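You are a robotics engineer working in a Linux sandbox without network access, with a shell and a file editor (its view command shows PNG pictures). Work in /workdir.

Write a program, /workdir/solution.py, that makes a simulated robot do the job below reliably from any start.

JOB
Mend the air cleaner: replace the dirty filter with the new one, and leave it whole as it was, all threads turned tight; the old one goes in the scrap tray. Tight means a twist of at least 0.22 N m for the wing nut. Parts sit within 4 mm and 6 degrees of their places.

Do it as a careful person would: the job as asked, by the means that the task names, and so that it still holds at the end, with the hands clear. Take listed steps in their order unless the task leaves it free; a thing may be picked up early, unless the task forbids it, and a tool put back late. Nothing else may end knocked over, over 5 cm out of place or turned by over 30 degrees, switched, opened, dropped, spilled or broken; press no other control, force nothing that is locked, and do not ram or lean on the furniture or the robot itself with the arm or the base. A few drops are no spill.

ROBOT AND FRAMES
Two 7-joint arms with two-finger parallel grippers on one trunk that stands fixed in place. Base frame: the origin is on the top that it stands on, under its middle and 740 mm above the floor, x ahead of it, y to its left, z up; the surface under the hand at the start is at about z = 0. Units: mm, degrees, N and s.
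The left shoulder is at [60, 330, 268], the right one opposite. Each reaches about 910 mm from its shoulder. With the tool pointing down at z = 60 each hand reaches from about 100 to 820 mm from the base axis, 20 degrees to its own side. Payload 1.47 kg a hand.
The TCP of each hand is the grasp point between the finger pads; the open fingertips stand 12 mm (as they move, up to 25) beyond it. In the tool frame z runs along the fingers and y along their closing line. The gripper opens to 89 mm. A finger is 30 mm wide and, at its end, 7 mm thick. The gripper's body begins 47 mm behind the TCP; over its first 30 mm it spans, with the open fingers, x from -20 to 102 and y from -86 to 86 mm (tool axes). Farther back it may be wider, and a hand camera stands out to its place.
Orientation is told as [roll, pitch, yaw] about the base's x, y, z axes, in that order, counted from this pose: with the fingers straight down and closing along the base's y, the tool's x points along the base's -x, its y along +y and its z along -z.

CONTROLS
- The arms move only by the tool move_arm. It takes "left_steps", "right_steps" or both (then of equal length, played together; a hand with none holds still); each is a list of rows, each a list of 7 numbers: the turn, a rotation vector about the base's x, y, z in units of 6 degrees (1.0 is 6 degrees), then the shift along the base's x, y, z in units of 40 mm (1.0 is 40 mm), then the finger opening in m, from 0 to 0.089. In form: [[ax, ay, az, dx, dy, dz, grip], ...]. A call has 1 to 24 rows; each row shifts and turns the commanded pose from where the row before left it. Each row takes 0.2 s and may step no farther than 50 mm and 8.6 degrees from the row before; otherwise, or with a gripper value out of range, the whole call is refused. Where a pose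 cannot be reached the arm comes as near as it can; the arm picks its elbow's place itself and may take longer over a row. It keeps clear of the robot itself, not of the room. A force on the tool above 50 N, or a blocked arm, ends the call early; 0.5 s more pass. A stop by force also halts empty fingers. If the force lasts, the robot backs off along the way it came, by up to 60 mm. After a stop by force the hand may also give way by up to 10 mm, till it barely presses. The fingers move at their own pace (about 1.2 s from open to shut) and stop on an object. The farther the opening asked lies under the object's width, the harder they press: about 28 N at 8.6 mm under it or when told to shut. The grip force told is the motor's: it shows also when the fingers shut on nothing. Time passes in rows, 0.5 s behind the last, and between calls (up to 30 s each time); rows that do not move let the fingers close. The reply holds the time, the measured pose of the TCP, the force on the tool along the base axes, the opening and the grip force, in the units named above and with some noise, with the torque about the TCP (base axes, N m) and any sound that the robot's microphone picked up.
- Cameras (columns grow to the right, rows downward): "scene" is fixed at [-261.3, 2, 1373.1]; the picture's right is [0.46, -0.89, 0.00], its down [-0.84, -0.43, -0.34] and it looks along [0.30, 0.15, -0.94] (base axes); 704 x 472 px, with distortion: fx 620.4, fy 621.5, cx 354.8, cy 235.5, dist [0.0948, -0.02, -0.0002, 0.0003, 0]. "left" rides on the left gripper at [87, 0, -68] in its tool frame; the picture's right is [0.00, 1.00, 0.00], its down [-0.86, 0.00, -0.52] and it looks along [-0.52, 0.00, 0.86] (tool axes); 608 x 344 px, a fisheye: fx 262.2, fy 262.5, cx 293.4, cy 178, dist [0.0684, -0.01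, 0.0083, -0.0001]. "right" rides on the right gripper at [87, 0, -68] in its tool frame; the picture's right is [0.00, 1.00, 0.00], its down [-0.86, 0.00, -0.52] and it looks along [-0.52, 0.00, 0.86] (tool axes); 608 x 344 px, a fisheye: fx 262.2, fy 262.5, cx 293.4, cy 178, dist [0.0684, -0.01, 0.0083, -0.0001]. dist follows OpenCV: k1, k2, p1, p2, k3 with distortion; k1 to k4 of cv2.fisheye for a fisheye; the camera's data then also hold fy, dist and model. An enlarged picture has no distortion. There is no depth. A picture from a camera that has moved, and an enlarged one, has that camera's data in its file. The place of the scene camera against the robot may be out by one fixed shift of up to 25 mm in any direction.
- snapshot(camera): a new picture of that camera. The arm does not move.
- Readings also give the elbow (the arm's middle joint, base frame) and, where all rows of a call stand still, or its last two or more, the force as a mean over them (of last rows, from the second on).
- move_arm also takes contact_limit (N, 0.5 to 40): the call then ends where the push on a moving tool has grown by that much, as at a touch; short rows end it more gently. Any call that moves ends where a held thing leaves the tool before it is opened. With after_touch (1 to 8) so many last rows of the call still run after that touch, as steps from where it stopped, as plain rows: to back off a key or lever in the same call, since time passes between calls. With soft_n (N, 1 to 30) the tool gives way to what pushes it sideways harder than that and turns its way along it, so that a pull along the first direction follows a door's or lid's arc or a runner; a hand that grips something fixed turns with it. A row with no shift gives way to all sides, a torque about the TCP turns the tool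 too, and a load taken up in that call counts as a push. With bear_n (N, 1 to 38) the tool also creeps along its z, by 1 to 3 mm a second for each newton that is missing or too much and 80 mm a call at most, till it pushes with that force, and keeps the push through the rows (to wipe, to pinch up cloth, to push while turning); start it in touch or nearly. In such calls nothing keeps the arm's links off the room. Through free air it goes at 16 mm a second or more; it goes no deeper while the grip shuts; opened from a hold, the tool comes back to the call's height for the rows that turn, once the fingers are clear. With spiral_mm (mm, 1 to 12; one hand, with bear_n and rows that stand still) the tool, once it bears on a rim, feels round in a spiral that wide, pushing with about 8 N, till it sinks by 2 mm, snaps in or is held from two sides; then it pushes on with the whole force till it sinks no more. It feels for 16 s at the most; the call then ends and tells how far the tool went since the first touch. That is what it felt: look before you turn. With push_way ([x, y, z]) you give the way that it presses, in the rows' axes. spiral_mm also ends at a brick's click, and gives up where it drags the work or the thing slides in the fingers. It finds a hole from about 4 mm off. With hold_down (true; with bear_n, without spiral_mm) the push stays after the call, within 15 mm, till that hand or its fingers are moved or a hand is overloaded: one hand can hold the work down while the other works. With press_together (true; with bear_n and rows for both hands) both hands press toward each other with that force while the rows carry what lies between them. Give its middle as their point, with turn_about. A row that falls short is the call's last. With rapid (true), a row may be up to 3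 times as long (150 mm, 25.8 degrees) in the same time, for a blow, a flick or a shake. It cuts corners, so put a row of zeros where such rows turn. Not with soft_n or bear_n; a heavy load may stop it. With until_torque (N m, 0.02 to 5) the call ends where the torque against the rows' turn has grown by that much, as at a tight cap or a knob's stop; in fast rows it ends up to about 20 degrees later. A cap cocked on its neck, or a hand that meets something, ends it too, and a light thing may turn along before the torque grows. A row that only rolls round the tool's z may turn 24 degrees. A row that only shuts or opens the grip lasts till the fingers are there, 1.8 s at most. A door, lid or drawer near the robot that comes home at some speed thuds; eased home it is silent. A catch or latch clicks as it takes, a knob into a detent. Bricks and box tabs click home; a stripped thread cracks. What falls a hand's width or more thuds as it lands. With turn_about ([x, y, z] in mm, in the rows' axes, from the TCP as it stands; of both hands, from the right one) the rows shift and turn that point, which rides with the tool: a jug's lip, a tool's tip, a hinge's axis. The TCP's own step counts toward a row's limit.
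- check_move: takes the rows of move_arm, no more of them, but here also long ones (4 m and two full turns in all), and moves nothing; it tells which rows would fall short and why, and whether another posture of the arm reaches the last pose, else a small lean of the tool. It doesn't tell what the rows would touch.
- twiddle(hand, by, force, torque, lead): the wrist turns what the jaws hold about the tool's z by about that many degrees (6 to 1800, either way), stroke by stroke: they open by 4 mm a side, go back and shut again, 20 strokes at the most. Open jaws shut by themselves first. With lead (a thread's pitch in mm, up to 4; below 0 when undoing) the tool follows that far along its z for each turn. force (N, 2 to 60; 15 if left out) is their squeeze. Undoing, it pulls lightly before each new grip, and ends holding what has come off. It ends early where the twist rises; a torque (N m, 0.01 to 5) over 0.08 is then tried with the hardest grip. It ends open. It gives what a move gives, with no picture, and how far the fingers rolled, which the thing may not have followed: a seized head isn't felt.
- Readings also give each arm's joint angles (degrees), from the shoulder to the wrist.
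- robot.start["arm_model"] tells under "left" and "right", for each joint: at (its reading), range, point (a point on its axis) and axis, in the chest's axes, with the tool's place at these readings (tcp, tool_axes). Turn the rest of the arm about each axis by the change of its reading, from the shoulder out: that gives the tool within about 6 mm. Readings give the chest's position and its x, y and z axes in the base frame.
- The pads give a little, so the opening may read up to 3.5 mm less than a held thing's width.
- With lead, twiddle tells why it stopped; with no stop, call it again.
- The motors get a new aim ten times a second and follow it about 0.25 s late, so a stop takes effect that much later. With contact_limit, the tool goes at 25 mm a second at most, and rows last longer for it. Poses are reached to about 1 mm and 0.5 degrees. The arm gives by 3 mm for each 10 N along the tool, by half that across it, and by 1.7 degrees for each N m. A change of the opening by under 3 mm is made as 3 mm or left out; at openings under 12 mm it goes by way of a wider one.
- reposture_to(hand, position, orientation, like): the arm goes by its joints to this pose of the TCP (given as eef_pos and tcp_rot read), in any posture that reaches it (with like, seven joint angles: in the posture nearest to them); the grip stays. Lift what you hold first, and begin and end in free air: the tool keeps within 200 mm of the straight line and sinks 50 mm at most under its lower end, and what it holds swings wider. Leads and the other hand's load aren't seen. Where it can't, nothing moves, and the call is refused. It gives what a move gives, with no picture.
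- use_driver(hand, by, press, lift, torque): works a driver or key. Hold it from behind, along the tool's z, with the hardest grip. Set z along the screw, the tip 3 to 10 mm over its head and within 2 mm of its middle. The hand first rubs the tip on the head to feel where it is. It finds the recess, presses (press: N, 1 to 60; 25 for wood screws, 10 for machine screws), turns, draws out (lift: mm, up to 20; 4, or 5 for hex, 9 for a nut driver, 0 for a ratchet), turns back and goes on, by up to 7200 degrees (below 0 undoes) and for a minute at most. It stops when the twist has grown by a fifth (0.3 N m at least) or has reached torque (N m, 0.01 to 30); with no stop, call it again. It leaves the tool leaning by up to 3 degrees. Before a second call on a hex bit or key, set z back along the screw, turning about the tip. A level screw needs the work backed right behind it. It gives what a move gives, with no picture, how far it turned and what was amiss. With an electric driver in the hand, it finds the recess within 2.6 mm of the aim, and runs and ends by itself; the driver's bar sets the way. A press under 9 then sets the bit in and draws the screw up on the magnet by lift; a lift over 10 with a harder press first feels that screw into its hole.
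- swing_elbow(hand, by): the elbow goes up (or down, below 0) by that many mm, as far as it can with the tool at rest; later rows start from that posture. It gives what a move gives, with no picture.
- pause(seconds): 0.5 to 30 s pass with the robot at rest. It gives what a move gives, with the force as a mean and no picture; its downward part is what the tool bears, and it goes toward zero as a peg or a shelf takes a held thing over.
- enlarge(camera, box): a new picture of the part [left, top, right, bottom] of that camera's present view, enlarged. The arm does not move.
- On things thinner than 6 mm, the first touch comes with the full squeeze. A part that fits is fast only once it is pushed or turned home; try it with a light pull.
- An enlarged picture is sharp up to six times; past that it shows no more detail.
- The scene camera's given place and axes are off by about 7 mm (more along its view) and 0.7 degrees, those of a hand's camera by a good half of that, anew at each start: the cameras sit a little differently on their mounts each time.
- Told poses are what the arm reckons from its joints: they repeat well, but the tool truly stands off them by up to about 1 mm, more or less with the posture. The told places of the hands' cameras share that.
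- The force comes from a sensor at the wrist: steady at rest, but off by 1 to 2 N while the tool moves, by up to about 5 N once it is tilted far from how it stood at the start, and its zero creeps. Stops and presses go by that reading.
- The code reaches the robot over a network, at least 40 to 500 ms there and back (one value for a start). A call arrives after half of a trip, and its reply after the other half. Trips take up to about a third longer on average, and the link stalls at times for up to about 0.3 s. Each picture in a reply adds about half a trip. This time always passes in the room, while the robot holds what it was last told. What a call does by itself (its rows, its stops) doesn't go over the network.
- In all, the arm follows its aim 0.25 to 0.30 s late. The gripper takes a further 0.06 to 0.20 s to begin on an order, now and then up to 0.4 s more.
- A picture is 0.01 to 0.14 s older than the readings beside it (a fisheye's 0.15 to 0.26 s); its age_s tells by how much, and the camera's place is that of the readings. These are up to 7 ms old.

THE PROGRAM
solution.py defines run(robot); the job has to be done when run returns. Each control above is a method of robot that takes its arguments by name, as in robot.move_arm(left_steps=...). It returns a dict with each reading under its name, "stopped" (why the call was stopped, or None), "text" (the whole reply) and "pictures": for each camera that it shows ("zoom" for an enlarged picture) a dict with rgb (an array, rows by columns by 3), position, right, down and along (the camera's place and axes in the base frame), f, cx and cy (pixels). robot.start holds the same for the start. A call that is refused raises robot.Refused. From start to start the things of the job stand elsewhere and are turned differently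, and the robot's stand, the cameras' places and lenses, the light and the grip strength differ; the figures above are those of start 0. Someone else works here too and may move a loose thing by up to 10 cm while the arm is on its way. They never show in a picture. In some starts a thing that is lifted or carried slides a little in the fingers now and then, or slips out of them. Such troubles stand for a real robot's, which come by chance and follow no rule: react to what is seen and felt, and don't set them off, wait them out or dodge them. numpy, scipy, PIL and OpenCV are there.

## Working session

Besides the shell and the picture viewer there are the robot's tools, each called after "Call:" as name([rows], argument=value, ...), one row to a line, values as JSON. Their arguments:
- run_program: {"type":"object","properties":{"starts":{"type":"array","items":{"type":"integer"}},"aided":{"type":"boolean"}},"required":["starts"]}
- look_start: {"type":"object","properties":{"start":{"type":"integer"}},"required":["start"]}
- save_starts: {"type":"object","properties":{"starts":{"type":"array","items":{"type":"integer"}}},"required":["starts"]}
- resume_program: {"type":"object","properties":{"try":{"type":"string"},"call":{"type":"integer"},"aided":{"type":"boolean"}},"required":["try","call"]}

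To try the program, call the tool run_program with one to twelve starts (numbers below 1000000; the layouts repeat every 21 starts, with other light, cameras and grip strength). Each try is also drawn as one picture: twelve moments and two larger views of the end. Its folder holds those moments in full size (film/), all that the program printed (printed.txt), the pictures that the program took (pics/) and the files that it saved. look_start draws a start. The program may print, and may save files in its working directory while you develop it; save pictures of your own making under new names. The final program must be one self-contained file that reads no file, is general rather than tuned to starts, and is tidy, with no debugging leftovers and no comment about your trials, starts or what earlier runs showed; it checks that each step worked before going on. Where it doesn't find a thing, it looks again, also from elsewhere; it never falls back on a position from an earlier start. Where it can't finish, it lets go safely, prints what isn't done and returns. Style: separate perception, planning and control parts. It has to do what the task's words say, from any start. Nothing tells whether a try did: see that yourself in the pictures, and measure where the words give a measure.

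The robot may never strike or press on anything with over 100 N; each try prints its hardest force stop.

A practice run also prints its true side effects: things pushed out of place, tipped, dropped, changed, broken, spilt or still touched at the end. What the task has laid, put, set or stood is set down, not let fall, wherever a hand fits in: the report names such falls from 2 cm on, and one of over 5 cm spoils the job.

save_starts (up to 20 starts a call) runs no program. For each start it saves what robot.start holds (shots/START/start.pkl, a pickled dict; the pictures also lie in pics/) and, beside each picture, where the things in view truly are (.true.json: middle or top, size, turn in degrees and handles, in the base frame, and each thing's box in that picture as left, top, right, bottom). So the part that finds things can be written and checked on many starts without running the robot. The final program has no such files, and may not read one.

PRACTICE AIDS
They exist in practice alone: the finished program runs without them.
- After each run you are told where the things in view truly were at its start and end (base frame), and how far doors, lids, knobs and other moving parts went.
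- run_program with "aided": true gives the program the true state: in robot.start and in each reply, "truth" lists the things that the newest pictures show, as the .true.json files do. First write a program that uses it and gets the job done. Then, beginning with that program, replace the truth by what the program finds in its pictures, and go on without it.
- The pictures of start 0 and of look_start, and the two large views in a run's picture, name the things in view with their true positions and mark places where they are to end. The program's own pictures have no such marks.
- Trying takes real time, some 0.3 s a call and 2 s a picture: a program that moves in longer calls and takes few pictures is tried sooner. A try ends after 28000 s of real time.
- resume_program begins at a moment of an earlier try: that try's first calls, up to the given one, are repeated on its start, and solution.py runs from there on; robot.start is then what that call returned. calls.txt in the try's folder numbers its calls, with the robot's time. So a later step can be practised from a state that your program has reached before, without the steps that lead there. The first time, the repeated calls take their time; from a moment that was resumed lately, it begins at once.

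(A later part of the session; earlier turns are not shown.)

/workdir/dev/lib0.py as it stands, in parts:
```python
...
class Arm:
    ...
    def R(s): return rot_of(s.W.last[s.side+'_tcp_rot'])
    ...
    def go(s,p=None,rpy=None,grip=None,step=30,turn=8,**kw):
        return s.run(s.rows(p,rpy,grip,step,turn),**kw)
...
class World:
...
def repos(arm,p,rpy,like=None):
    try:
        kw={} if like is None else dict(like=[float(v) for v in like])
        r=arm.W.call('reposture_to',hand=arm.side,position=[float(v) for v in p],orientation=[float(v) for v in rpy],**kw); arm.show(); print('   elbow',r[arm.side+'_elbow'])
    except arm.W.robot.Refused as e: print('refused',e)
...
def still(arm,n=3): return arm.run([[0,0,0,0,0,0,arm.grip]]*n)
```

View /workdir/dev/v1.png

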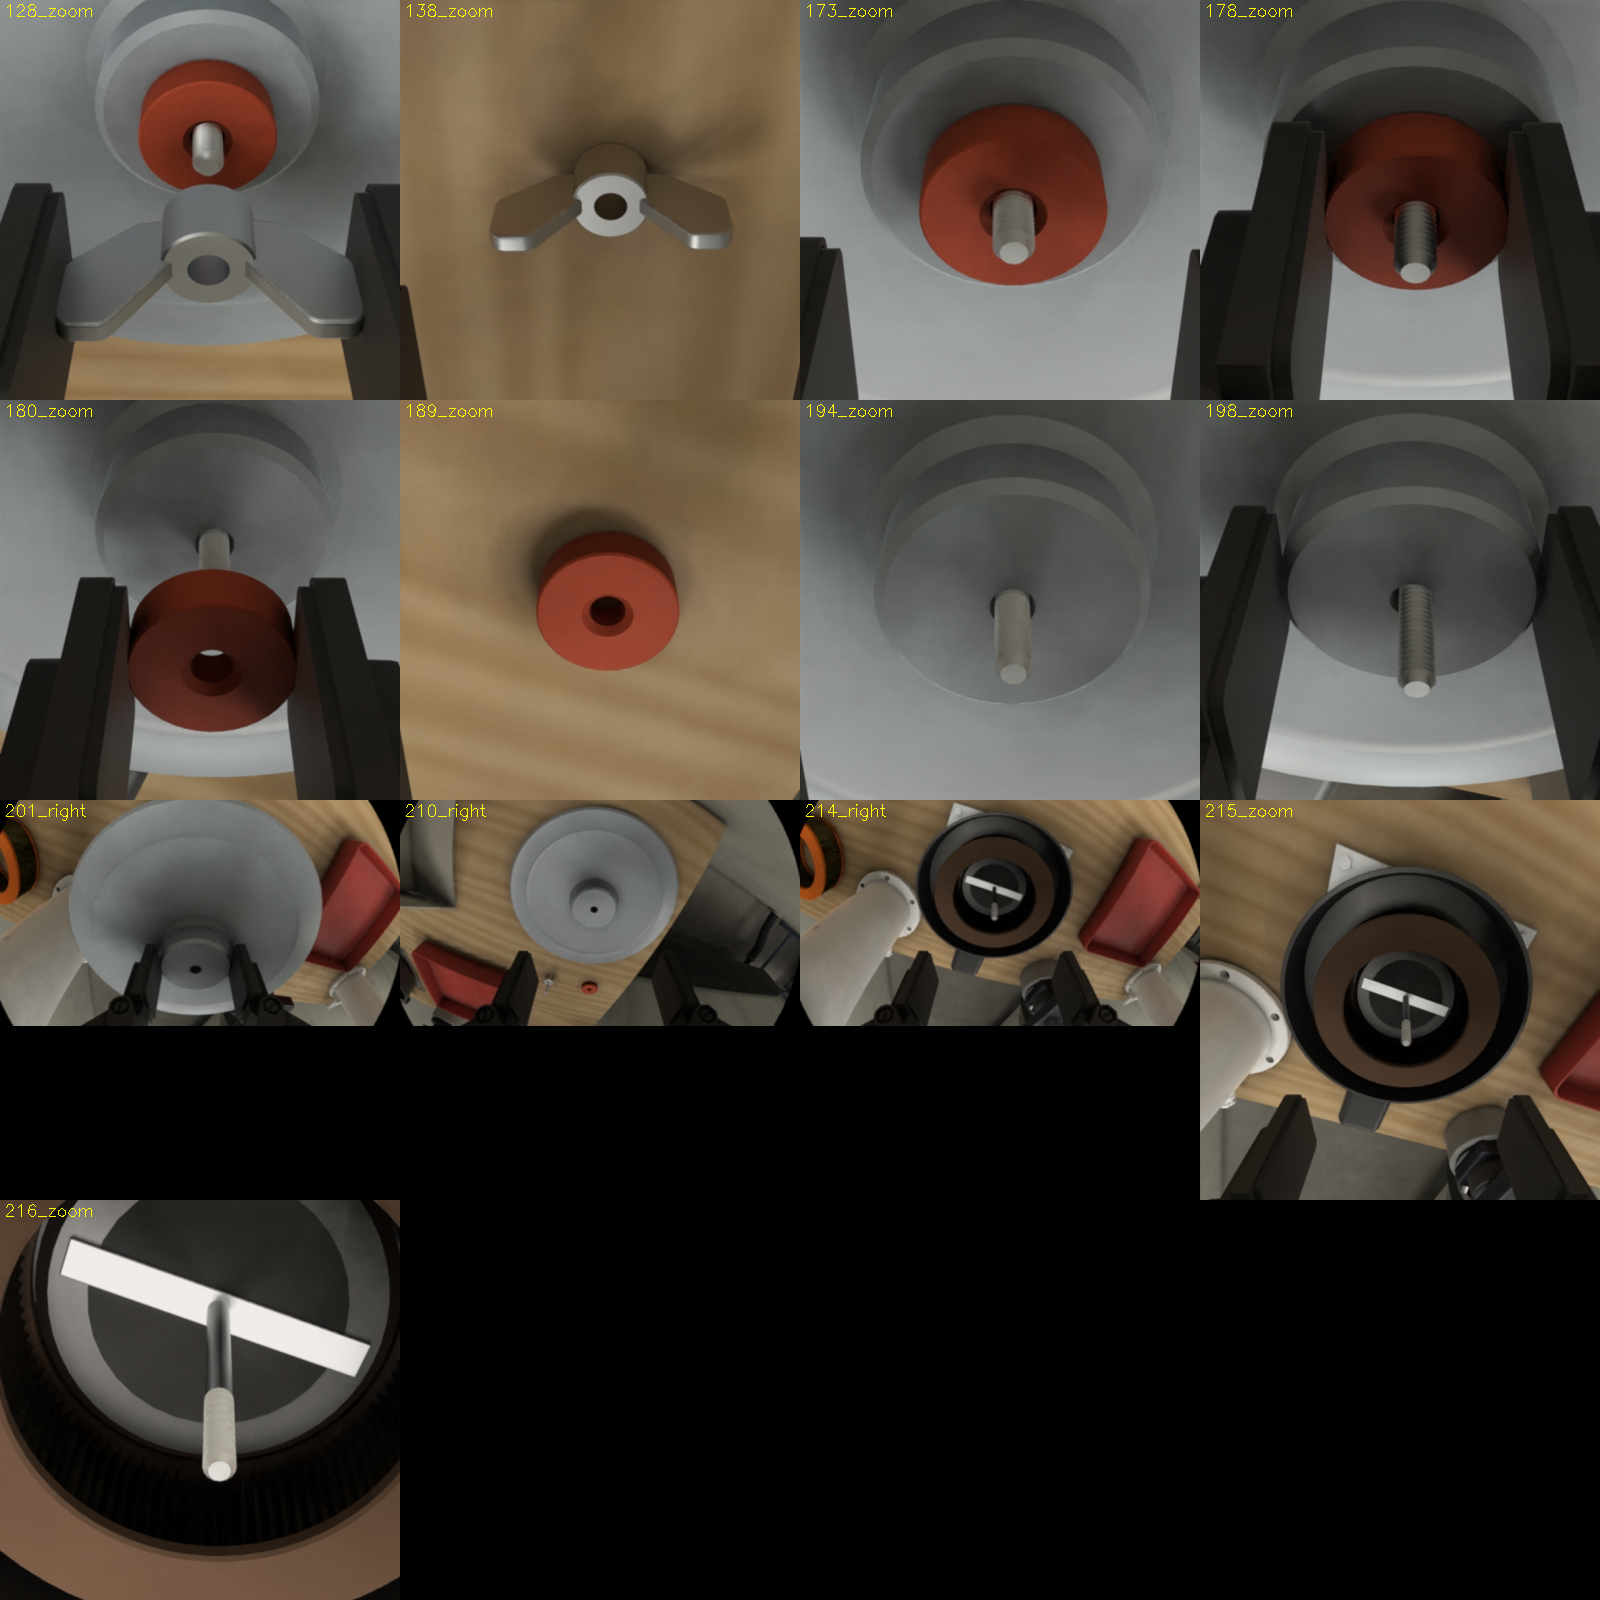

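View /workdir/dev/v2.png

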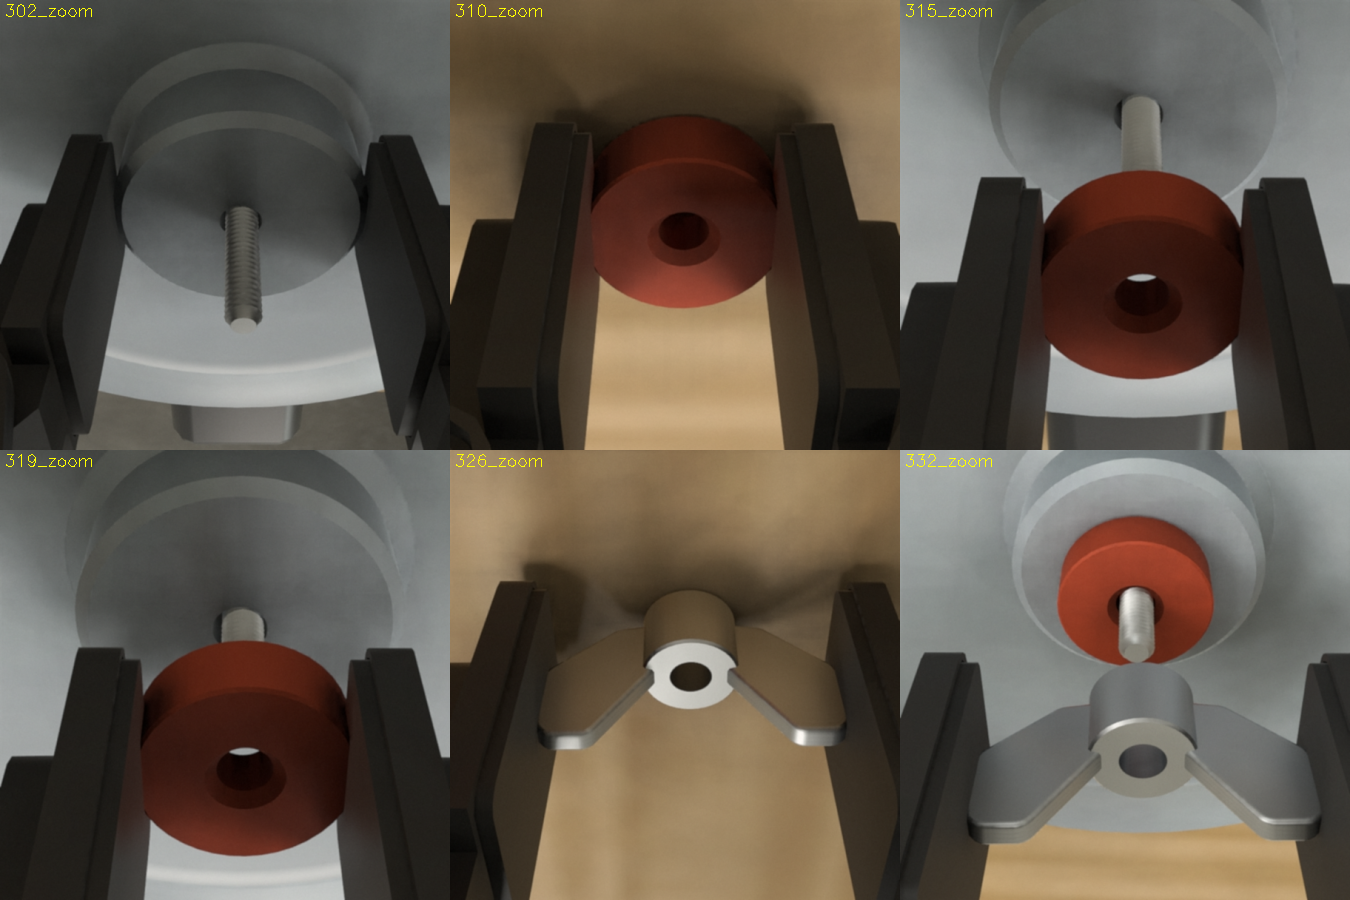

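View /workdir/dev/v3.png

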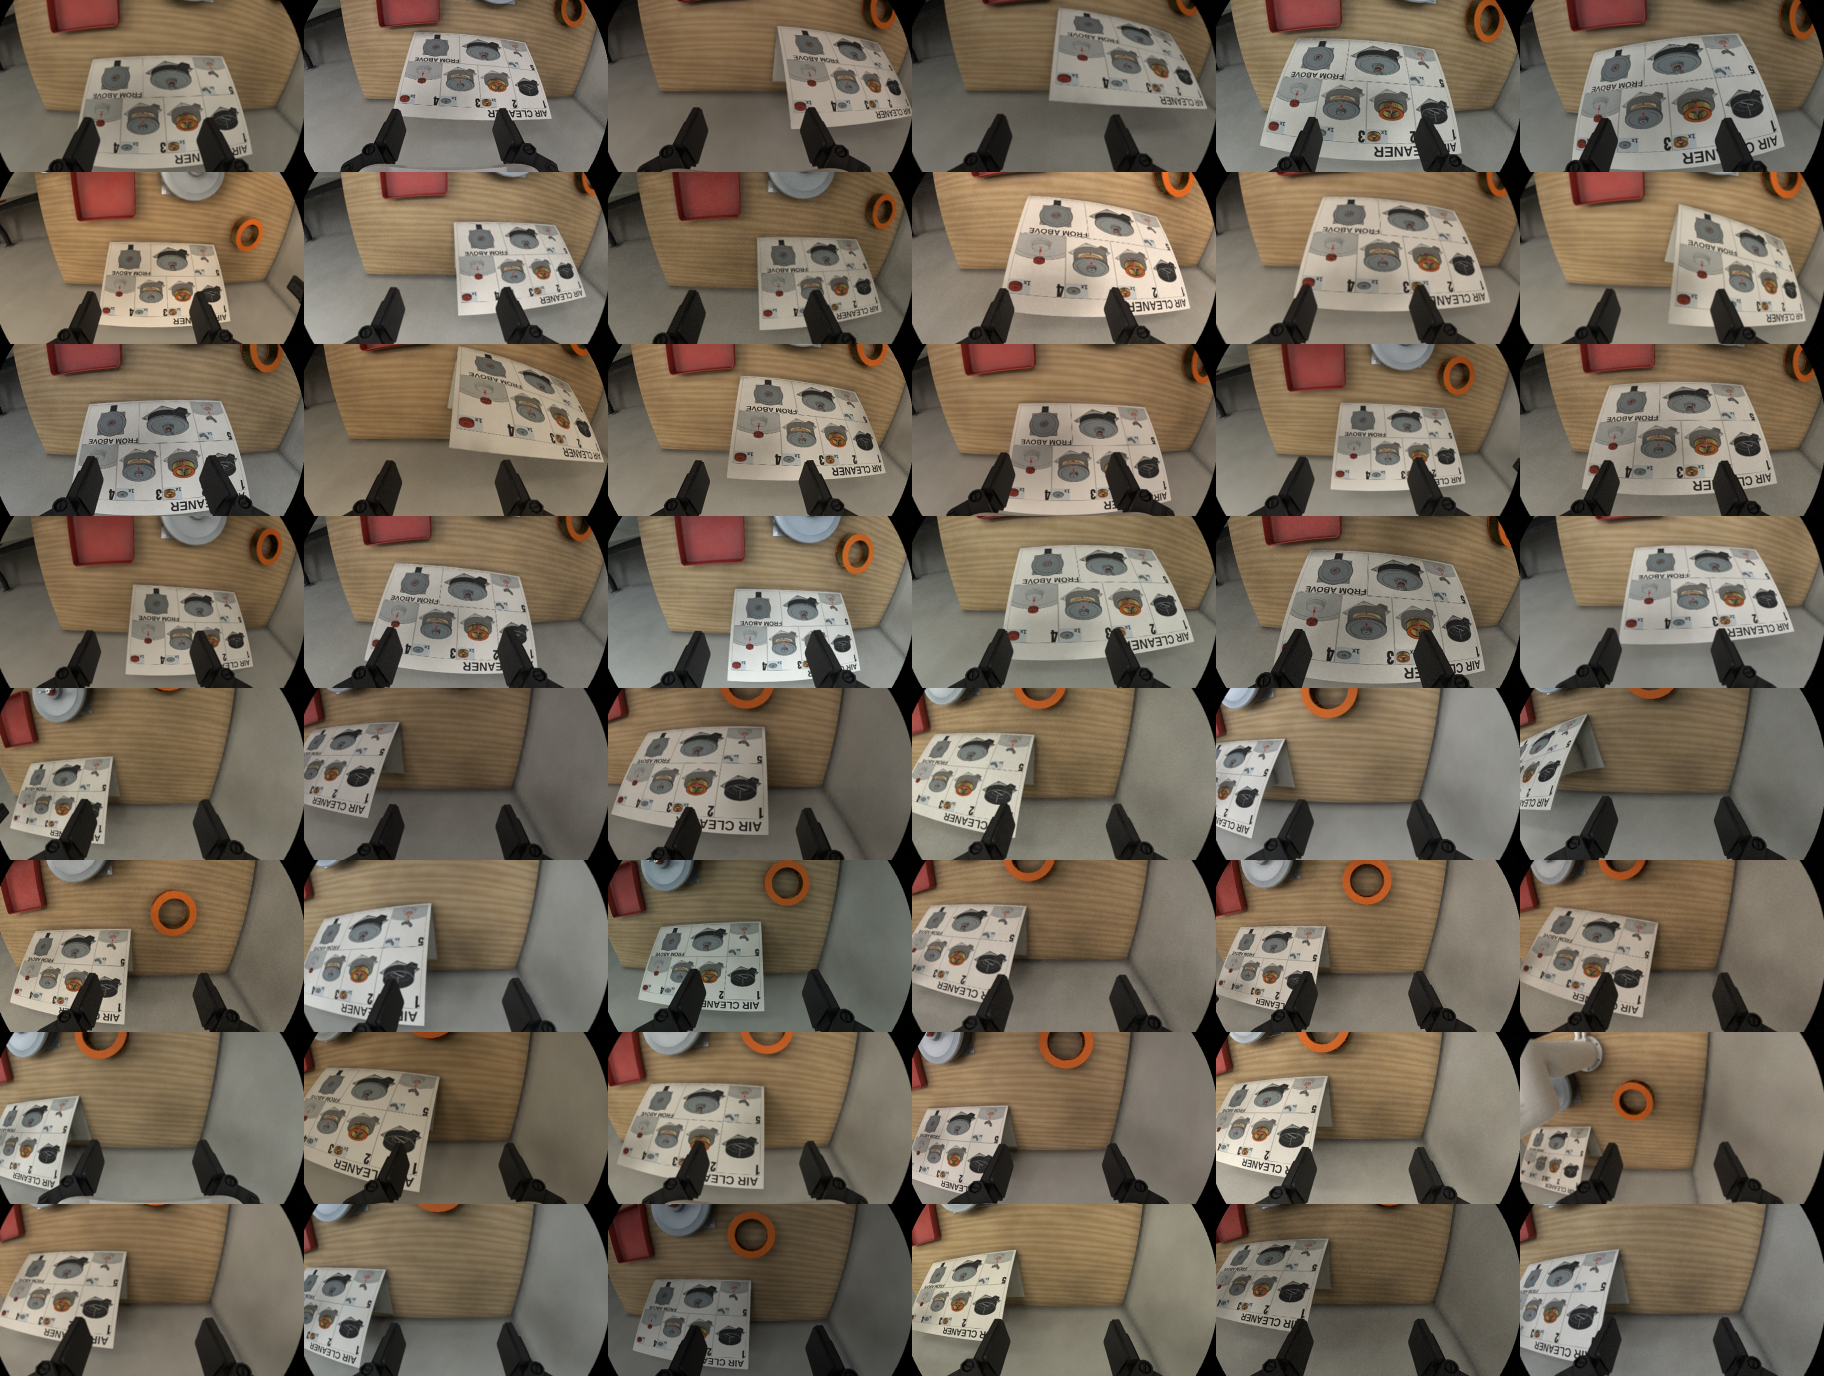

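```bash
cd /workdir; cut -c1-230 runs/015_start0/printed.txt | head -30; echo; cut -c1-230 runs/013_start0/printed.txt | head -50; head -c 1500 runs/013_start0/calls.txt; ls -la --time-style=full-iso runs | head -20
```

```text
0 right t 454.9 pos [157.6, 169.6, 129.2] rot [0.1, 0.3, -180.0] F [1.1, 4.8, -0.1] T [-0.07, -0.04, 0.04] gap 45.5 27.3 q [82.5, 14.1, -3.7, 116.4, 0.7, 49.6, 78.4]   
1 right t 463.2 pos [157.8, 169.8, 129.1] rot [0.1, 0.4, -179.9] F [1.3, 4.5, -0.2] T [-0.09, 0.04, 0.04] gap 45.5 27.7 q [80.8, 14.1, -1.8, 116.4, 0.0, 49.5, 79.0]   
2 right t 471.3 pos [158.4, 169.5, 129.7] rot [-0.1, 0.5, -179.8] F [2.1, 5.9, -0.2] T [-0.12, -0.04, 0.02] gap 45.5 27.6 q [80.0, 13.9, -1.0, 116.5, -0.3, 49.4, 79.0]   
3 right t 479.4 pos [157.7, 169.5, 129.4] rot [0.1, 0.5, -179.9] F [0.4, 4.5, 0.2] T [-0.04, 0.02, 0.01] gap 45.5 27.4 q [79.3, 14.1, -0.2, 116.4, -0.7, 49.6, 79.4]   
4 right t 487.8 pos [157.7, 169.7, 129.3] rot [0.1, 0.4, -179.9] F [0.7, 4.2, -0.2] T [-0.08, -0.01, 0.03] gap 45.5 27.6 q [78.8, 14.1, 0.2, 116.3, -0.6, 49.6, 79.4]   
5 right t 495.9 pos [157.9, 169.7, 129.5] rot [0.1, 0.4, 179.8] F [1.2, 6.1, 0.1] T [-0.28, -0.03, 0.03] gap 45.5 27.3 q [78.4, 14.1, 0.7, 116.4, -0.8, 49.6, 79.8]   
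6 right t 503.9 pos [158.1, 169.5, 129.5] rot [0.1, 0.4, 180.0] F [1.0, 4.5, 0.2] T [-0.1, 0.01, 0.02] gap 46.1 27.1 q [78.1, 14.1, 1.0, 116.4, -0.9, 49.5, 79.7]   
7 right t 512.1 pos [157.6, 169.5, 129.5] rot [0.1, 0.5, -180.0] F [1.2, 4.8, 0.2] T [-0.12, -0.02, 0.04] gap 46.1 27.0 q [77.8, 14.0, 1.4, 116.4, -1.1, 49.5, 79.8]   
8 right t 520.4 pos [158.1, 169.4, 129.1] rot [-0.1, 0.3, -179.9] F [0.8, 4.9, 0.1] T [-0.07, -0.05, 0.04] gap 46.1 26.9 q [74.3, 14.1, 5.0, 116.5, -2.0, 49.4, 80.3]   
9 right t 528.7 pos [157.5, 169.6, 129.4] rot [0.2, 0.6, 179.9] F [0.4, 4.5, 0.2] T [-0.15, 0.01, 0.04] gap 46.1 27.0 q [71.5, 14.3, 8.1, 116.3, -3.4, 49.8, 81.7]   
10 right t 536.8 pos [157.4, 169.6, 129.7] rot [0.1, 0.3, -169.6] F [-0.2, 1.6, 0.5] T [-0.06, 0.02, -0.17] gap 46.1 26.9 q [68.2, 14.3, 11.5, 116.4, -4.2, 49.6, 71.7] STOP stopped in row 12 (right hand): the torque grew by the am
    > stopped in row 12 (right hand): the torque grew by the amount asked; the commanded pose is now the measured one
right t 538.1 pos [157.4, 169.6, 129.7] rot [0.1, 0.3, -169.6] F [-0.3, 1.1, 0.3] T [-0.08, 0.02, -0.14] gap 46.1 27.2 q [68.2, 14.3, 11.5, 116.4, -4.1, 49.6, 71.6]   
zoom [222, 157, 362, 296] 4.02 times; it has an f, cx and cy of its own
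    {'name': 'wing nut', 'centre': [157.0, 170.0, 107.0], 'size': [46.0, 14.0, 24.0], 'yaw': -79.0, 'tilt': 0, 'foot_top_z': [95.0, 119.0]}
right t 539.8 pos [157.4, 169.6, 129.6] rot [0.1, 0.3, -172.7] F [0.3, 0.6, 0.2] T [-0.07, 0.01, 0.27] gap 46.1 27.6 q [68.5, 14.3, 11.2, 116.4, -4.1, 49.7, 74.7]   
    > 
right t 541.3 pos [157.4, 169.6, 129.6] rot [0.1, 0.4, -176.8] F [0.2, 0.5, 0.4] T [-0.07, -0.02, 0.3] gap 46.1 27.4 q [68.9, 14.3, 10.8, 116.3, -3.9, 49.7, 78.7]   
    > 
right t 542.8 pos [157.4, 169.7, 129.6] rot [0.1, 0.4, 179.2] F [0.2, 0.3, 0.4] T [-0.04, 0.0, 0.26] gap 46.1 27.1 q [69.3, 14.3, 10.4, 116.3, -3.8, 49.7, 82.6]   
    > 
right t 544.3 pos [157.2, 169.7, 129.6] rot [0.1, 0.4, 175.5] F [-0.2, 0.4, 0.7] T [-0.07, 0.0, 0.45] gap 46.1 27.2 q [69.7, 14.3, 10.0, 116.3, -3.7, 49.8, 86.2]   
    > 
right t 545.8 pos [156.8, 169.8, 129.5] rot [0.1, 0.4, 171.3] F [-0.2, 0.4, 0.6] T [-0.09, -0.03, 0.31] gap 46.1 26.6 q [70.1, 14.3, 9.6, 116.2, -3.6, 49.8, 90.4]   
    > 
right t 547.3 pos [156.5, 169.9, 129.5] rot [0.1, 0.3, 167.2] F [-0.4, 3.1, 0.3] T [-0.07, 0.02, 0.2] gap 45.5 25.4 q [70.5, 14.3, 9.2, 116.2, -3.4, 49.8, 94.4]   
    > 
right t 548.8 pos [156.8, 169.9, 129.5] rot [0.0, 0.3, 162.8] F [-0.1, 1.0, 0.5] T [-0.07, -0.01, 0.11] gap 45.2 24.2 q [70.8, 14.2, 8.7, 116.3, -3.1, 49.7, 98.5]   
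    > 
right t 550.8 pos [156.8, 169.9, 129.6] rot [0.1, 0.3, 158.7] F [-0.2, 0.7, 0.5] T [-0.14, 0.01, -0.01] gap 44.4 27.3 q [71.2, 14.3, 8.3, 116.2, -3.0, 49.8, 102.5]   

right t 390.4 pos [157.5, 169.7, 97.3] rot [0.1, 0.0, 180.0] F [0.4, 0.4, -0.2] T [-0.05, 0.06, 0.0] gap 64.1 0.0 q [60.5, 18.2, 19.4, 117.8, -8.4, 45.3, 85.0]   
right t 391.7 pos [157.1, 168.9, 156.9] rot [0.0, 0.0, 180.0] F [0.2, 0.3, -0.5] T [-0.04, 0.03, 0.0] gap 64.1 0.2 q [59.5, 12.4, 20.6, 114.7, -5.4, 53.8, 82.9]   
right t 394.6 pos [300.3, -99.1, 160.2] rot [-0.1, -0.1, 179.9] F [0.2, 0.2, -0.1] T [-0.04, 0.04, -0.01] gap 44.1 0.0 q [41.3, -21.6, 2.4, 150.1, 1.3, 51.4, 42.7]   
right t 397.1 pos [341.8, -339.8, 69.9] rot [0.0, 0.0, 180.0] F [0.3, 0.5, -0.5] T [-0.07, 0.05, 0.0] gap 44.1 0.1 q [19.6, -20.3, -24.9, 165.6, -15.3, 33.9, 8.9]   
right t 399.5 pos [341.9, -338.1, 27.0] rot [0.2, 0.0, 180.0] F [0.3, 0.4, -0.2] T [-0.05, 0.05, 0.01] gap 44.1 0.1 q [22.2, -9.0, -26.7, 166.9, -11.6, 21.5, 6.6]   
right t 401.4 pos [341.8, -338.1, 27.1] rot [0.2, 0.1, 180.0] F [0.3, 0.3, -0.1] T [-0.05, 0.05, 0.01] gap 24.9 28.1 q [22.1, -9.0, -26.7, 166.9, -11.6, 21.5, 6.6]   
zoom [230, 178, 359, 307] 4.33 times; it has an f, cx and cy of its own
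    {'name': 'sealing washer', 'centre': [342.0, -338.0, 5.0], 'size': [26.0, 26.0, 9.0], 'yaw': -90.0, 'tilt': 1, 'foot_top_z': [0.0, 9.0]}
right t 403.1 pos [341.2, -338.3, 147.3] rot [0.2, 0.1, 180.0] F [0.1, 0.1, -0.5] T [0.0, 0.01, -0.01] gap 24.9 28.1 q [19.9, -34.6, -22.0, 159.9, -15.6, 53.6, 10.9]   
right t 406.1 pos [230.1, 0.7, 149.7] rot [-0.1, -0.1, 180.0] F [0.0, 0.4, -0.4] T [-0.04, 0.0, 0.0] gap 24.9 27.8 q [45.9, -13.0, 16.6, 143.9, 5.1, 48.7, 58.8]   
right t 407.3 pos [230.1, 0.3, 150.2] rot [-0.1, -0.1, 179.9] F [0.0, 0.3, -0.5] T [-0.03, 0.0, 0.0] gap 24.9 27.5 q [58.7, -12.6, 3.9, 144.0, 1.3, 48.6, 61.7]   
   elbow [49.9, -338.8, 564.9]
right t 409.4 pos [156.8, 169.7, 138.9] rot [0.0, -0.1, 180.0] F [0.1, 0.2, -0.5] T [-0.01, 0.02, 0.01] gap 24.9 28.2 q [66.1, 13.6, 13.7, 115.7, -4.0, 51.1, 81.9]   
zoom [232, 166, 353, 287] 4.72 times; it has an f, cx and cy of its own
    {'name': 'sealing washer', 'centre': [156.0, 170.0, 117.0], 'size': [26.0, 26.0, 9.0], 'yaw': -90.0, 'tilt': 1, 'foot_top_z': [112.0, 121.0]}
right t 412.2 pos [157.2, 169.3, 128.0] rot [0.0, -0.1, 180.0] F [0.3, 0.2, -0.4] T [-0.03, 0.05, 0.0] gap 24.9 27.9 q [66.0, 14.5, 13.6, 116.5, -4.3, 49.4, 82.1] STOP stopped in row 10 (right hand): the force on the tool changed 
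right t 413.5 pos [157.2, 169.5, 128.4] rot [0.0, -0.1, 180.0] F [0.2, 0.3, -0.2] T [-0.04, 0.01, 0.0] gap 24.9 28.1 q [66.0, 14.5, 13.6, 116.5, -4.3, 49.4, 82.1]   
zoom [233, 162, 351, 280] 4.88 times; it has an f, cx and cy of its own
    {'name': 'sealing washer', 'centre': [156.0, 170.0, 106.0], 'size': [26.0, 26.0, 9.0], 'yaw': -90.0, 'tilt': 1, 'foot_top_z': [101.0, 111.0]}
right t 415.0 pos [157.2, 169.5, 128.3] rot [0.0, -0.1, 180.0] F [0.1, 0.4, -0.3] T [-0.04, 0.03, 0.0] gap 40.0 0.1 q [66.0, 14.5, 13.6, 116.5, -4.3, 49.4, 82.1]   
right t 416.1 pos [156.9, 168.9, 168.5] rot [-0.1, -0.1, 179.9] F [-0.1, 0.1, -0.5] T [-0.01, -0.01, -0.01] gap 40.0 0.2 q [65.6, 11.0, 14.2, 113.9, -3.1, 55.3, 81.3]   
right t 419.0 pos [299.9, -99.4, 159.1] rot [0.0, 0.1, -179.9] F [0.2, 0.2, -0.6] T [-0.02, 0.03, 0.0] gap 62.1 0.0 q [49.0, -21.7, -5.0, 150.4, -2.5, 51.2, 45.8]   
right t 422.1 pos [339.3, -268.1, 70.1] rot [-0.1, 0.2, -88.9] F [0.2, 0.2, -0.3] T [-0.02, 0.04, 0.0] gap 62.1 0.0 q [49.0, -22.6, -41.8, 164.2, -25.6, 35.8, -60.5]   
right t 424.4 pos [340.7, -268.7, 28.6] rot [0.1, -0.4, -89.1] F [-0.2, 0.0, -0.1] T [0.02, -0.01, 0.0] gap 62.1 0.0 q [53.8, -10.3, -46.4, 165.5, -20.4, 22.9, -64.1]   
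right t 426.4 pos [340.6, -268.7, 28.6] rot [0.1, -0.4, -89.1] F [-0.2, 0.0, 0.2] T [0.0, 0.0, 0.0] gap 45.5 27.3 q [53.7, -10.3, -46.3, 165.5, -20.5, 22.9, -64.0]   
zoom [216, 170, 367, 321] 3.61 times; it has an f, cx and cy of its own
    {'name': 'wing nut', 'centre': [341.0, -269.0, 12.0], 'size': [46.0, 14.0, 24.0], 'yaw': -179.0, 'tilt': 1, 'foot_top_z': [0.0, 24.0]}
right t 428.1 pos [339.7, -269.0, 148.3] rot [0.1, -0.4, -89.0] F [0.0, -0.1, -0.5] T [0.01, 0.02, 0.0] gap 45.5 27.5 q [47.3, -37.2, -34.9, 158.3, -25.1, 56.3, -58.1]   
right t 430.9 pos [229.9, 0.4, 150.6] rot [0.2, 0.4, -19.9] F [0.4, 0.2, -0.5] T [-0.01, 0.06, 0.0] gap 45.5 27.2 q [88.2, -14.1, -25.3, 144.0, -7.4, 48.8, -91.7]   
right t 432.4 pos [229.7, 0.1, 149.7] rot [0.1, -0.1, -0.1] F [0.3, 0.2, -0.3] T [-0.02, 0.04, 0.0] gap 45.5 28.1 q [62.0, -12.7, 0.8, 144.2, 0.2, 48.4, -117.2]   
   elbow [53.0, -341.1, 565.0]
right t 434.6 pos [156.6, 170.7, 145.1] rot [0.0, 0.0, 0.3] F [0.1, 0.1, -0.3] T [0.0, 0.02, 0.0] gap 45.5 27.4 q [69.2, 13.1, 10.5, 115.1, -3.0, 52.1, -99.0]   
zoom [223, 153, 360, 291] 4.14 times; it has an f, cx and cy of its own
    {'name': 'wing nut', 'centre': [156.0, 171.0, 128.0], 'size': [46.0, 14.0, 24.0], 'yaw': -89.0, 'tilt': 1, 'foot_top_z': [116.0, 141.0]}
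1 1.7 s move_arm
2 3.8 s move_arm
3 6.7 s move_arm
4 9.8 s move_arm
5 11.5 s move_arm
6 11.6 s enlarge
7 13.2 s move_arm
8 13.3 s enlarge
9 15.7 s move_arm
10 15.8 s enlarge
11 17.4 s move_arm
12 17.6 s enlarge
13 20.5 s move_arm
14 23.4 s move_arm
15 26.4 s move_arm
16 26.5 s enlarge
17 27.5 s move_arm
18 29.5 s move_arm
19 30.4 s move_arm
20 31.3 s move_arm
21 32.2 s move_arm
22 33.1 s move_arm
23 34.5 s move_arm
24 35.9 s move_arm
25 36.0 s enlarge
26 37.2 s move_arm
27 38.3 s move_arm
28 39.3 s move_arm
29 40.5 s move_arm
30 41.5 s move_arm
31 42.6 s move_arm
32 44.7 s move_arm
33 44.8 s enlarge
34 46.2 s move_arm
35 48.5 s move_arm
36 50.0 s move_arm
37 52.3 s move_arm
38 53.5 s move_arm
39 53.7 s enlarge
40 54.8 s move_arm
41 57.1 s move_arm
42 58.6 s move_arm
43 60.9 s move_arm
44 62.2 s move_arm
45 62.4 s enlarge
46 63.5 s move_arm
47 65.8 s move_arm
48 67.3 s move_arm
49 69.6 s move_arm
50 70.9 s move_arm
51 71.0 s enlarge
52 72.2 s move_arm
53 74.5 s move_arm
54 75.8 s move_arm
55 78.1 s move_arm
56 79.4 s move_arm
57 80.3 s move_arm
58 81.5 s move_arm
59 83.8 s move_arm
60 85.3 s move_arm
61 87.6 s move_arm
62 88.9 s move_arm
63 89.8 s move_arm
64 91.0 s move_arm
65 93.3 s move_arm
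66 94.6 s move_arm
67 96.9 s move_arm
68 98.1 s move_arm
69 99.0 s move_arm
70 100.3 s move_arm
71 102.6 s move_arm
72 104.0 s move_arm
73 106.3 s move_arm
74 107.6 s move_arm
75 108.5 s move_arm
76 109.9 s move_arm
77 112.2 s move_arm
78 113.7 s move_arm
79 115.9 s move_arm
80 117.2 s mtotal 64
drwxr-xr-x 16 agent agent 4096 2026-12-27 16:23:06.567851459 +0000 .
drwxr-xr-x  7 agent agent 4096 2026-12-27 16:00:07.047785510 +0000 ..
drwxr-xr-x  4 agent agent 4096 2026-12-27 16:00:21.431786197 +0000 003_start0
drwxr-xr-x  4 agent agent 4096 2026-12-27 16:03:14.463794469 +0000 004_start0
drwxr-xr-x  4 agent agent 4096 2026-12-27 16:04:26.927797933 +0000 005_start0
drwxr-xr-x  4 agent agent 4096 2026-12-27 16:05:15.623800261 +0000 006_start0
drwxr-xr-x  4 agent agent 4096 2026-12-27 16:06:30.559803844 +0000 007_start0
drwxr-xr-x  4 agent agent 4096 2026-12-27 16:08:06.811808445 +0000 008_start0
drwxr-xr-x  4 agent agent 4096 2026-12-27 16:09:41.695812981 +0000 009_start0
drwxr-xr-x  4 agent agent 4096 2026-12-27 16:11:58.835819537 +0000 010_start0
drwxr-xr-x  4 agent agent 4096 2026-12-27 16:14:15.531826072 +0000 011_start0
drwxr-xr-x  4 agent agent 4096 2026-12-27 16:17:27.879835268 +0000 012_start0
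drwxr-xr-x  4 agent agent 4096 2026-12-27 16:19:02.959839813 +0000 013_start0
drwxr-xr-x  4 agent agent 4096 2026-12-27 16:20:18.891843443 +0000 014_start0
drwxr-xr-x  4 agent agent 4096 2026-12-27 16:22:10.467848777 +0000 015_start0
drwxr-xr-x  4 agent agent 4096 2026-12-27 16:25:38.427858719 +0000 016_start0
```

```bash
cd /workdir; cat > dev/e15.py <<'E'
def run(robot):
    W=World(robot); R=W.R; L=W.L
    repos(L,[-150,600,520],[0,0,100],[-128,-20,0,105,0,90,150])
    R.go([230,0,330],[0,0,-90]); R.go([157,170,200],[0,0,-180]); R.go([157,170,160],[0,0,-180])
    g=R.grip
    print('x steps .2')
    for i in range(8): R.run([[0,0,0,.2/40,0,0,g]])
    print('z steps -.3')
    for i in range(8): R.run([[0,0,0,0,0,-.3/40,g]])
    print('z steps in 12 rows')
    for i in range(4): R.run([[0,0,0,0,0,-.5/12/40,g]]*12)
    print('z steps in 12 rolling rows')
    for i in range(4): R.run([[0,0,(1-i%2*2)*15/6,0,0,-.5/12/40,g]]*12)
    print('out and back')
    for i in range(5):
        R.run([[0,0,0,20/40,-20/40,10/40,g]]*3); R.run([[0,0,0,-20/40,20/40,-10/40,g]]*3); 
    print('down and up')
    for i in range(4):
        R.run([[0,0,0,0,0,20/40,g]]*3); R.run([[0,0,0,0,0,-20/40,g]]*3); still(R)
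    print('slow')
    for i in range(3):
        R.run([[0,0,0,0,0,20/40,g]]*1); R.run([[0,0,0,0,0,-2/40,g]]*10,contact_limit=3)
E
cat dev/lib0.py dev/e15.py > solution.py
```

```text
(no output)
```

Call:
run_program(starts=[0], aided=true)

```text
start 0: the program ran to its end; ended at 89 s after 56 calls; force stops 0; side effects: none; picture: runs/017_start0/film.png
truly, at the start (base frame, mm): new filter middle [114.0, 497.0, 25.0], turned -4.0 degrees; air cleaner lid middle [157.0, 170.0, 71.0], turned -90.0 degrees; sealing washer middle [157.0, 170.0, 91.0], turned -90.0 degrees; wing nut middle [157.0, 170.0, 107.0], turned -90.0 degrees; cleaner scrap top [217.0, -110.0, 4.0], turned -90.0 degrees; air cleaner leaflet middle [510.0, 110.0, 133.0], turned -88.0 degrees; scrap tray middle [217.0, -110.0, 20.0], turned -90.0 degrees
truly, at the end (base frame, mm): new filter middle [114.0, 497.0, 25.0], turned -4.0 degrees; air cleaner lid middle [157.0, 170.0, 71.0], turned -90.0 degrees; sealing washer middle [157.0, 170.0, 91.0], turned -90.0 degrees; wing nut middle [157.0, 170.0, 107.0], turned -90.0 degrees; cleaner scrap top [217.0, -110.0, 4.0], turned -90.0 degrees; scrap tray middle [217.0, -110.0, 20.0], turned -90.0 degrees; air cleaner leaflet middle [510.0, 110.0, 133.0], turned -88.0 degrees
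ght t 67.5 pos [158.7, 169.5, 217.6] rot [-0.3, -0.1, -180.0] F [-0.3, -0.1, -0.2] T [0.01, -0.05, 0.0] gap 88.7 0.0 q [49.0, 9.1, 31.6, 109.2, -5.2, 62.9, 82.6]   
right t 68.8 pos [158.0, 169.8, 158.0] rot [-0.2, -0.1, 180.0] F [-0.3, 0.2, 0.3] T [-0.03, -0.04, 0.0] gap 88.7 0.1 q [49.8, 13.4, 30.8, 114.5, -8.3, 54.1, 84.9]   
right t 70.1 pos [158.1, 169.7, 158.2] rot [-0.2, -0.1, 180.0] F [-0.2, 0.1, 0.3] T [-0.02, -0.04, 0.0] gap 88.7 0.0 q [49.8, 13.3, 30.9, 114.5, -8.3, 54.0, 84.8]   
right t 71.4 pos [158.0, 169.7, 217.6] rot [-0.3, -0.1, -180.0] F [-0.3, 0.1, -0.1] T [-0.01, -0.04, -0.01] gap 88.7 0.0 q [49.0, 9.1, 31.6, 109.2, -5.2, 62.9, 82.7]   
right t 72.7 pos [158.3, 170.1, 157.7] rot [-0.2, -0.1, 180.0] F [-0.4, 0.0, 0.1] T [0.01, -0.06, 0.01] gap 88.7 0.1 q [49.8, 13.6, 30.8, 114.4, -8.4, 54.1, 84.9]   
right t 74.0 pos [158.4, 170.1, 158.2] rot [-0.2, -0.1, 180.0] F [-0.3, 0.2, 0.2] T [-0.02, -0.05, 0.0] gap 88.7 0.0 q [49.8, 13.5, 30.9, 114.4, -8.3, 54.0, 84.8]   
right t 75.3 pos [158.4, 169.7, 218.1] rot [-0.3, -0.1, -180.0] F [-0.4, 0.1, 0.2] T [-0.01, -0.06, 0.0] gap 88.7 0.0 q [49.0, 9.1, 31.6, 109.2, -5.2, 62.9, 82.6]   
right t 76.6 pos [158.4, 169.8, 157.9] rot [-0.2, -0.1, 180.0] F [-0.2, 0.2, 0.2] T [-0.02, -0.04, 0.0] gap 88.7 0.1 q [49.8, 13.4, 30.8, 114.4, -8.3, 54.1, 84.8]   
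right t 77.8 pos [158.2, 169.6, 157.8] rot [-0.2, -0.1, 180.0] F [-0.2, 0.2, 0.1] T [-0.02, -0.03, -0.01] gap 88.7 0.0 q [49.8, 13.4, 30.9, 114.6, -8.3, 54.0, 84.8]   
slow
right t 78.8 pos [157.8, 169.9, 178.0] rot [-0.3, 0.0, -180.0] F [-0.3, -0.1, -0.3] T [0.02, -0.04, 0.0] gap 88.7 0.1 q [49.5, 11.7, 31.2, 113.0, -7.1, 56.9, 84.0]   
right t 81.5 pos [158.1, 169.4, 158.0] rot [-0.2, -0.1, 180.0] F [-0.3, 0.0, 0.0] T [0.0, -0.04, 0.0] gap 88.7 0.1 q [49.8, 13.4, 30.8, 114.6, -8.3, 54.0, 84.8]   
right t 82.3 pos [158.6, 169.7, 177.5] rot [-0.2, -0.1, -180.0] F [-0.4, -0.1, -0.1] T [0.03, -0.07, 0.0] gap 88.7 0.1 q [49.5, 11.8, 31.2, 113.0, -7.2, 56.8, 84.0]   
right t 85.0 pos [158.1, 170.0, 157.2] rot [-0.2, -0.1, 180.0] F [-0.6, -0.1, 0.0] T [0.01, -0.08, 0.0] gap 88.7 0.0 q [49.8, 13.5, 30.8, 114.5, -8.4, 53.9, 84.9]   
right t 85.9 pos [158.4, 169.7, 177.2] rot [-0.2, -0.1, 180.0] F [-0.4, 0.0, -0.4] T [0.0, -0.07, -0.01] gap 88.7 0.1 q [49.5, 11.8, 31.1, 113.0, -7.1, 56.8, 84.0]   
right t 88.6 pos [158.6, 169.8, 157.7] rot [-0.2, -0.1, 180.0] F [-0.3, 0.1, -0.1] T [0.0, -0.05, 0.0] gap 88.7 0.1 q [49.8, 13.4, 30.8, 114.5, -8.3, 54.0, 84.8]
```

```bash
cd /workdir; cut -c1-200 runs/017_start0/printed.txt | sed 's/ F .* q / q /' | head -42
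```

```text
left t 2.8 pos [-150.9, 599.9, 520.4] rot [0.1, 0.1, 100.2] q [-146.5, -14.7, 13.7, 81.8, 3.6, 112.6, 148.3]   
   elbow [87.9, 327.0, 564.2]
right t 5.8 pos [229.5, 0.1, 329.8] rot [0.0, -0.1, -90.3] q [47.1, -21.5, 12.8, 120.9, 4.7, 80.2, -31.4]   
right t 8.9 pos [157.9, 170.6, 200.5] rot [0.1, 0.2, -179.8] q [49.1, 10.7, 31.9, 110.4, -6.7, 60.8, 83.7]   
right t 10.0 pos [156.5, 169.2, 160.3] rot [-0.2, -0.1, -179.8] q [49.4, 13.1, 31.5, 114.5, -8.3, 54.4, 84.8]   
x steps .2
right t 10.9 pos [156.8, 169.5, 160.6] rot [-0.3, -0.1, -179.7] q [49.3, 13.1, 31.5, 114.5, -8.3, 54.3, 84.7]   
right t 11.8 pos [157.1, 169.9, 160.5] rot [-0.3, 0.0, -179.7] q [49.3, 13.2, 31.5, 114.4, -8.3, 54.3, 84.7]   
right t 12.7 pos [157.5, 169.9, 160.4] rot [-0.2, -0.1, -179.7] q [49.3, 13.2, 31.4, 114.3, -8.3, 54.4, 84.7]   
right t 13.6 pos [157.5, 169.9, 160.4] rot [-0.2, -0.1, -179.7] q [49.3, 13.2, 31.4, 114.3, -8.3, 54.4, 84.7]   
right t 14.4 pos [157.5, 169.9, 160.4] rot [-0.2, -0.1, -179.7] q [49.3, 13.2, 31.4, 114.3, -8.3, 54.4, 84.7]   
right t 15.4 pos [157.4, 169.9, 160.4] rot [-0.2, -0.1, -179.7] q [49.3, 13.2, 31.4, 114.3, -8.3, 54.4, 84.7]   
right t 16.3 pos [157.5, 169.9, 160.4] rot [-0.2, -0.1, -179.7] q [49.3, 13.2, 31.4, 114.3, -8.3, 54.4, 84.7]   
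right t 17.2 pos [158.5, 170.4, 160.7] rot [-0.2, 0.0, -179.7] q [49.3, 13.4, 31.4, 114.2, -8.4, 54.4, 84.6]   
z steps -.3
right t 18.1 pos [158.3, 170.4, 160.6] rot [-0.2, -0.1, -179.7] q [49.3, 13.4, 31.4, 114.2, -8.4, 54.4, 84.6]   
right t 19.0 pos [158.5, 170.3, 159.4] rot [-0.2, -0.1, -179.7] q [49.3, 13.5, 31.4, 114.3, -8.5, 54.2, 84.7]   
right t 19.9 pos [158.5, 170.4, 159.5] rot [-0.2, -0.1, -179.7] q [49.3, 13.4, 31.4, 114.3, -8.5, 54.2, 84.7]   
right t 20.8 pos [158.5, 170.4, 159.5] rot [-0.2, -0.1, -179.7] q [49.3, 13.4, 31.4, 114.3, -8.5, 54.2, 84.7]   
right t 21.8 pos [158.5, 170.4, 159.5] rot [-0.3, -0.1, -179.7] q [49.3, 13.4, 31.4, 114.3, -8.5, 54.2, 84.7]   
right t 22.6 pos [158.5, 170.2, 158.4] rot [-0.2, -0.1, -179.7] q [49.3, 13.5, 31.3, 114.4, -8.5, 54.1, 84.7]   
right t 23.5 pos [158.5, 170.3, 158.5] rot [-0.3, -0.1, -179.7] q [49.3, 13.5, 31.3, 114.4, -8.5, 54.1, 84.7]   
right t 24.4 pos [158.5, 170.2, 158.5] rot [-0.2, -0.1, -179.7] q [49.3, 13.5, 31.3, 114.4, -8.5, 54.1, 84.7]   
z steps in 12 rows
right t 27.5 pos [158.5, 170.3, 158.5] rot [-0.2, -0.1, -179.7] q [49.3, 13.5, 31.3, 114.4, -8.5, 54.1, 84.7]   
right t 30.6 pos [158.5, 170.2, 158.5] rot [-0.2, -0.1, -179.7] q [49.3, 13.5, 31.3, 114.4, -8.5, 54.1, 84.7]   
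right t 33.7 pos [158.5, 170.2, 158.5] rot [-0.2, 0.0, -179.7] q [49.3, 13.5, 31.3, 114.4, -8.5, 54.1, 84.7]   
right t 36.8 pos [158.5, 170.3, 158.5] rot [-0.2, -0.1, -179.7] q [49.3, 13.5, 31.3, 114.4, -8.5, 54.1, 84.7]   
z steps in 12 rolling rows
right t 39.9 pos [158.6, 169.9, 157.7] rot [-0.1, -0.1, 0.1] q [29.0, 19.3, 54.1, 113.8, -18.9, 56.2, -87.8]   
right t 42.9 pos [158.8, 169.7, 157.9] rot [-0.1, -0.1, -179.9] q [51.7, 13.3, 28.8, 114.3, -7.7, 54.2, 84.3]   
right t 46.0 pos [159.0, 169.5, 157.6] rot [-0.3, -0.2, 0.4] q [30.3, 18.9, 52.7, 113.6, -18.3, 56.4, -88.5]   
right t 49.1 pos [158.4, 170.1, 158.3] rot [-0.2, -0.1, 179.7] q [52.4, 13.1, 28.0, 114.4, -7.4, 54.0, 84.4]   
out and back
right t 50.4 pos [218.1, 109.7, 188.2] rot [-0.3, -0.1, -180.0] q [45.0, 2.0, 25.3, 121.7, -0.8, 56.2, 70.8]   
right t 51.7 pos [157.8, 170.5, 158.2] rot [-0.2, 0.0, 180.0] q [51.9, 13.3, 28.7, 114.3, -7.7, 54.1, 84.5]   
right t 53.2 pos [218.6, 110.0, 188.0] rot [-0.3, -0.1, 180.0] q [44.4, 2.1, 25.9, 121.6, -0.9, 56.2, 70.9]   
right t 54.4 pos [158.1, 170.7, 157.8] rot [-0.2, 0.0, 179.9] q [51.4, 13.4, 29.2, 114.3, -7.9, 54.1, 84.7]   
right t 55.7 pos [217.8, 109.9, 187.7] rot [-0.3, -0.1, 180.0] q [43.9, 2.1, 26.5, 121.7, -0.9, 56.2, 70.9]   
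right t 57.1 pos [157.9, 170.0, 157.4] rot [-0.1, -0.1, 180.0] q [50.9, 13.4, 29.7, 114.4, -8.1, 54.1, 84.8]   
right t 58.3 pos [218.2, 109.4, 187.6] rot [-0.3, -0.1, -180.0] q [43.3, 2.0, 27.1, 121.8, -0.8, 56.1, 70.8]   
right t 59.6 pos [157.8, 170.1, 157.6] rot [-0.1, -0.1, 179.9] q [50.4, 13.5, 30.3, 114.4, -8.2, 54.0, 84.9]   
```

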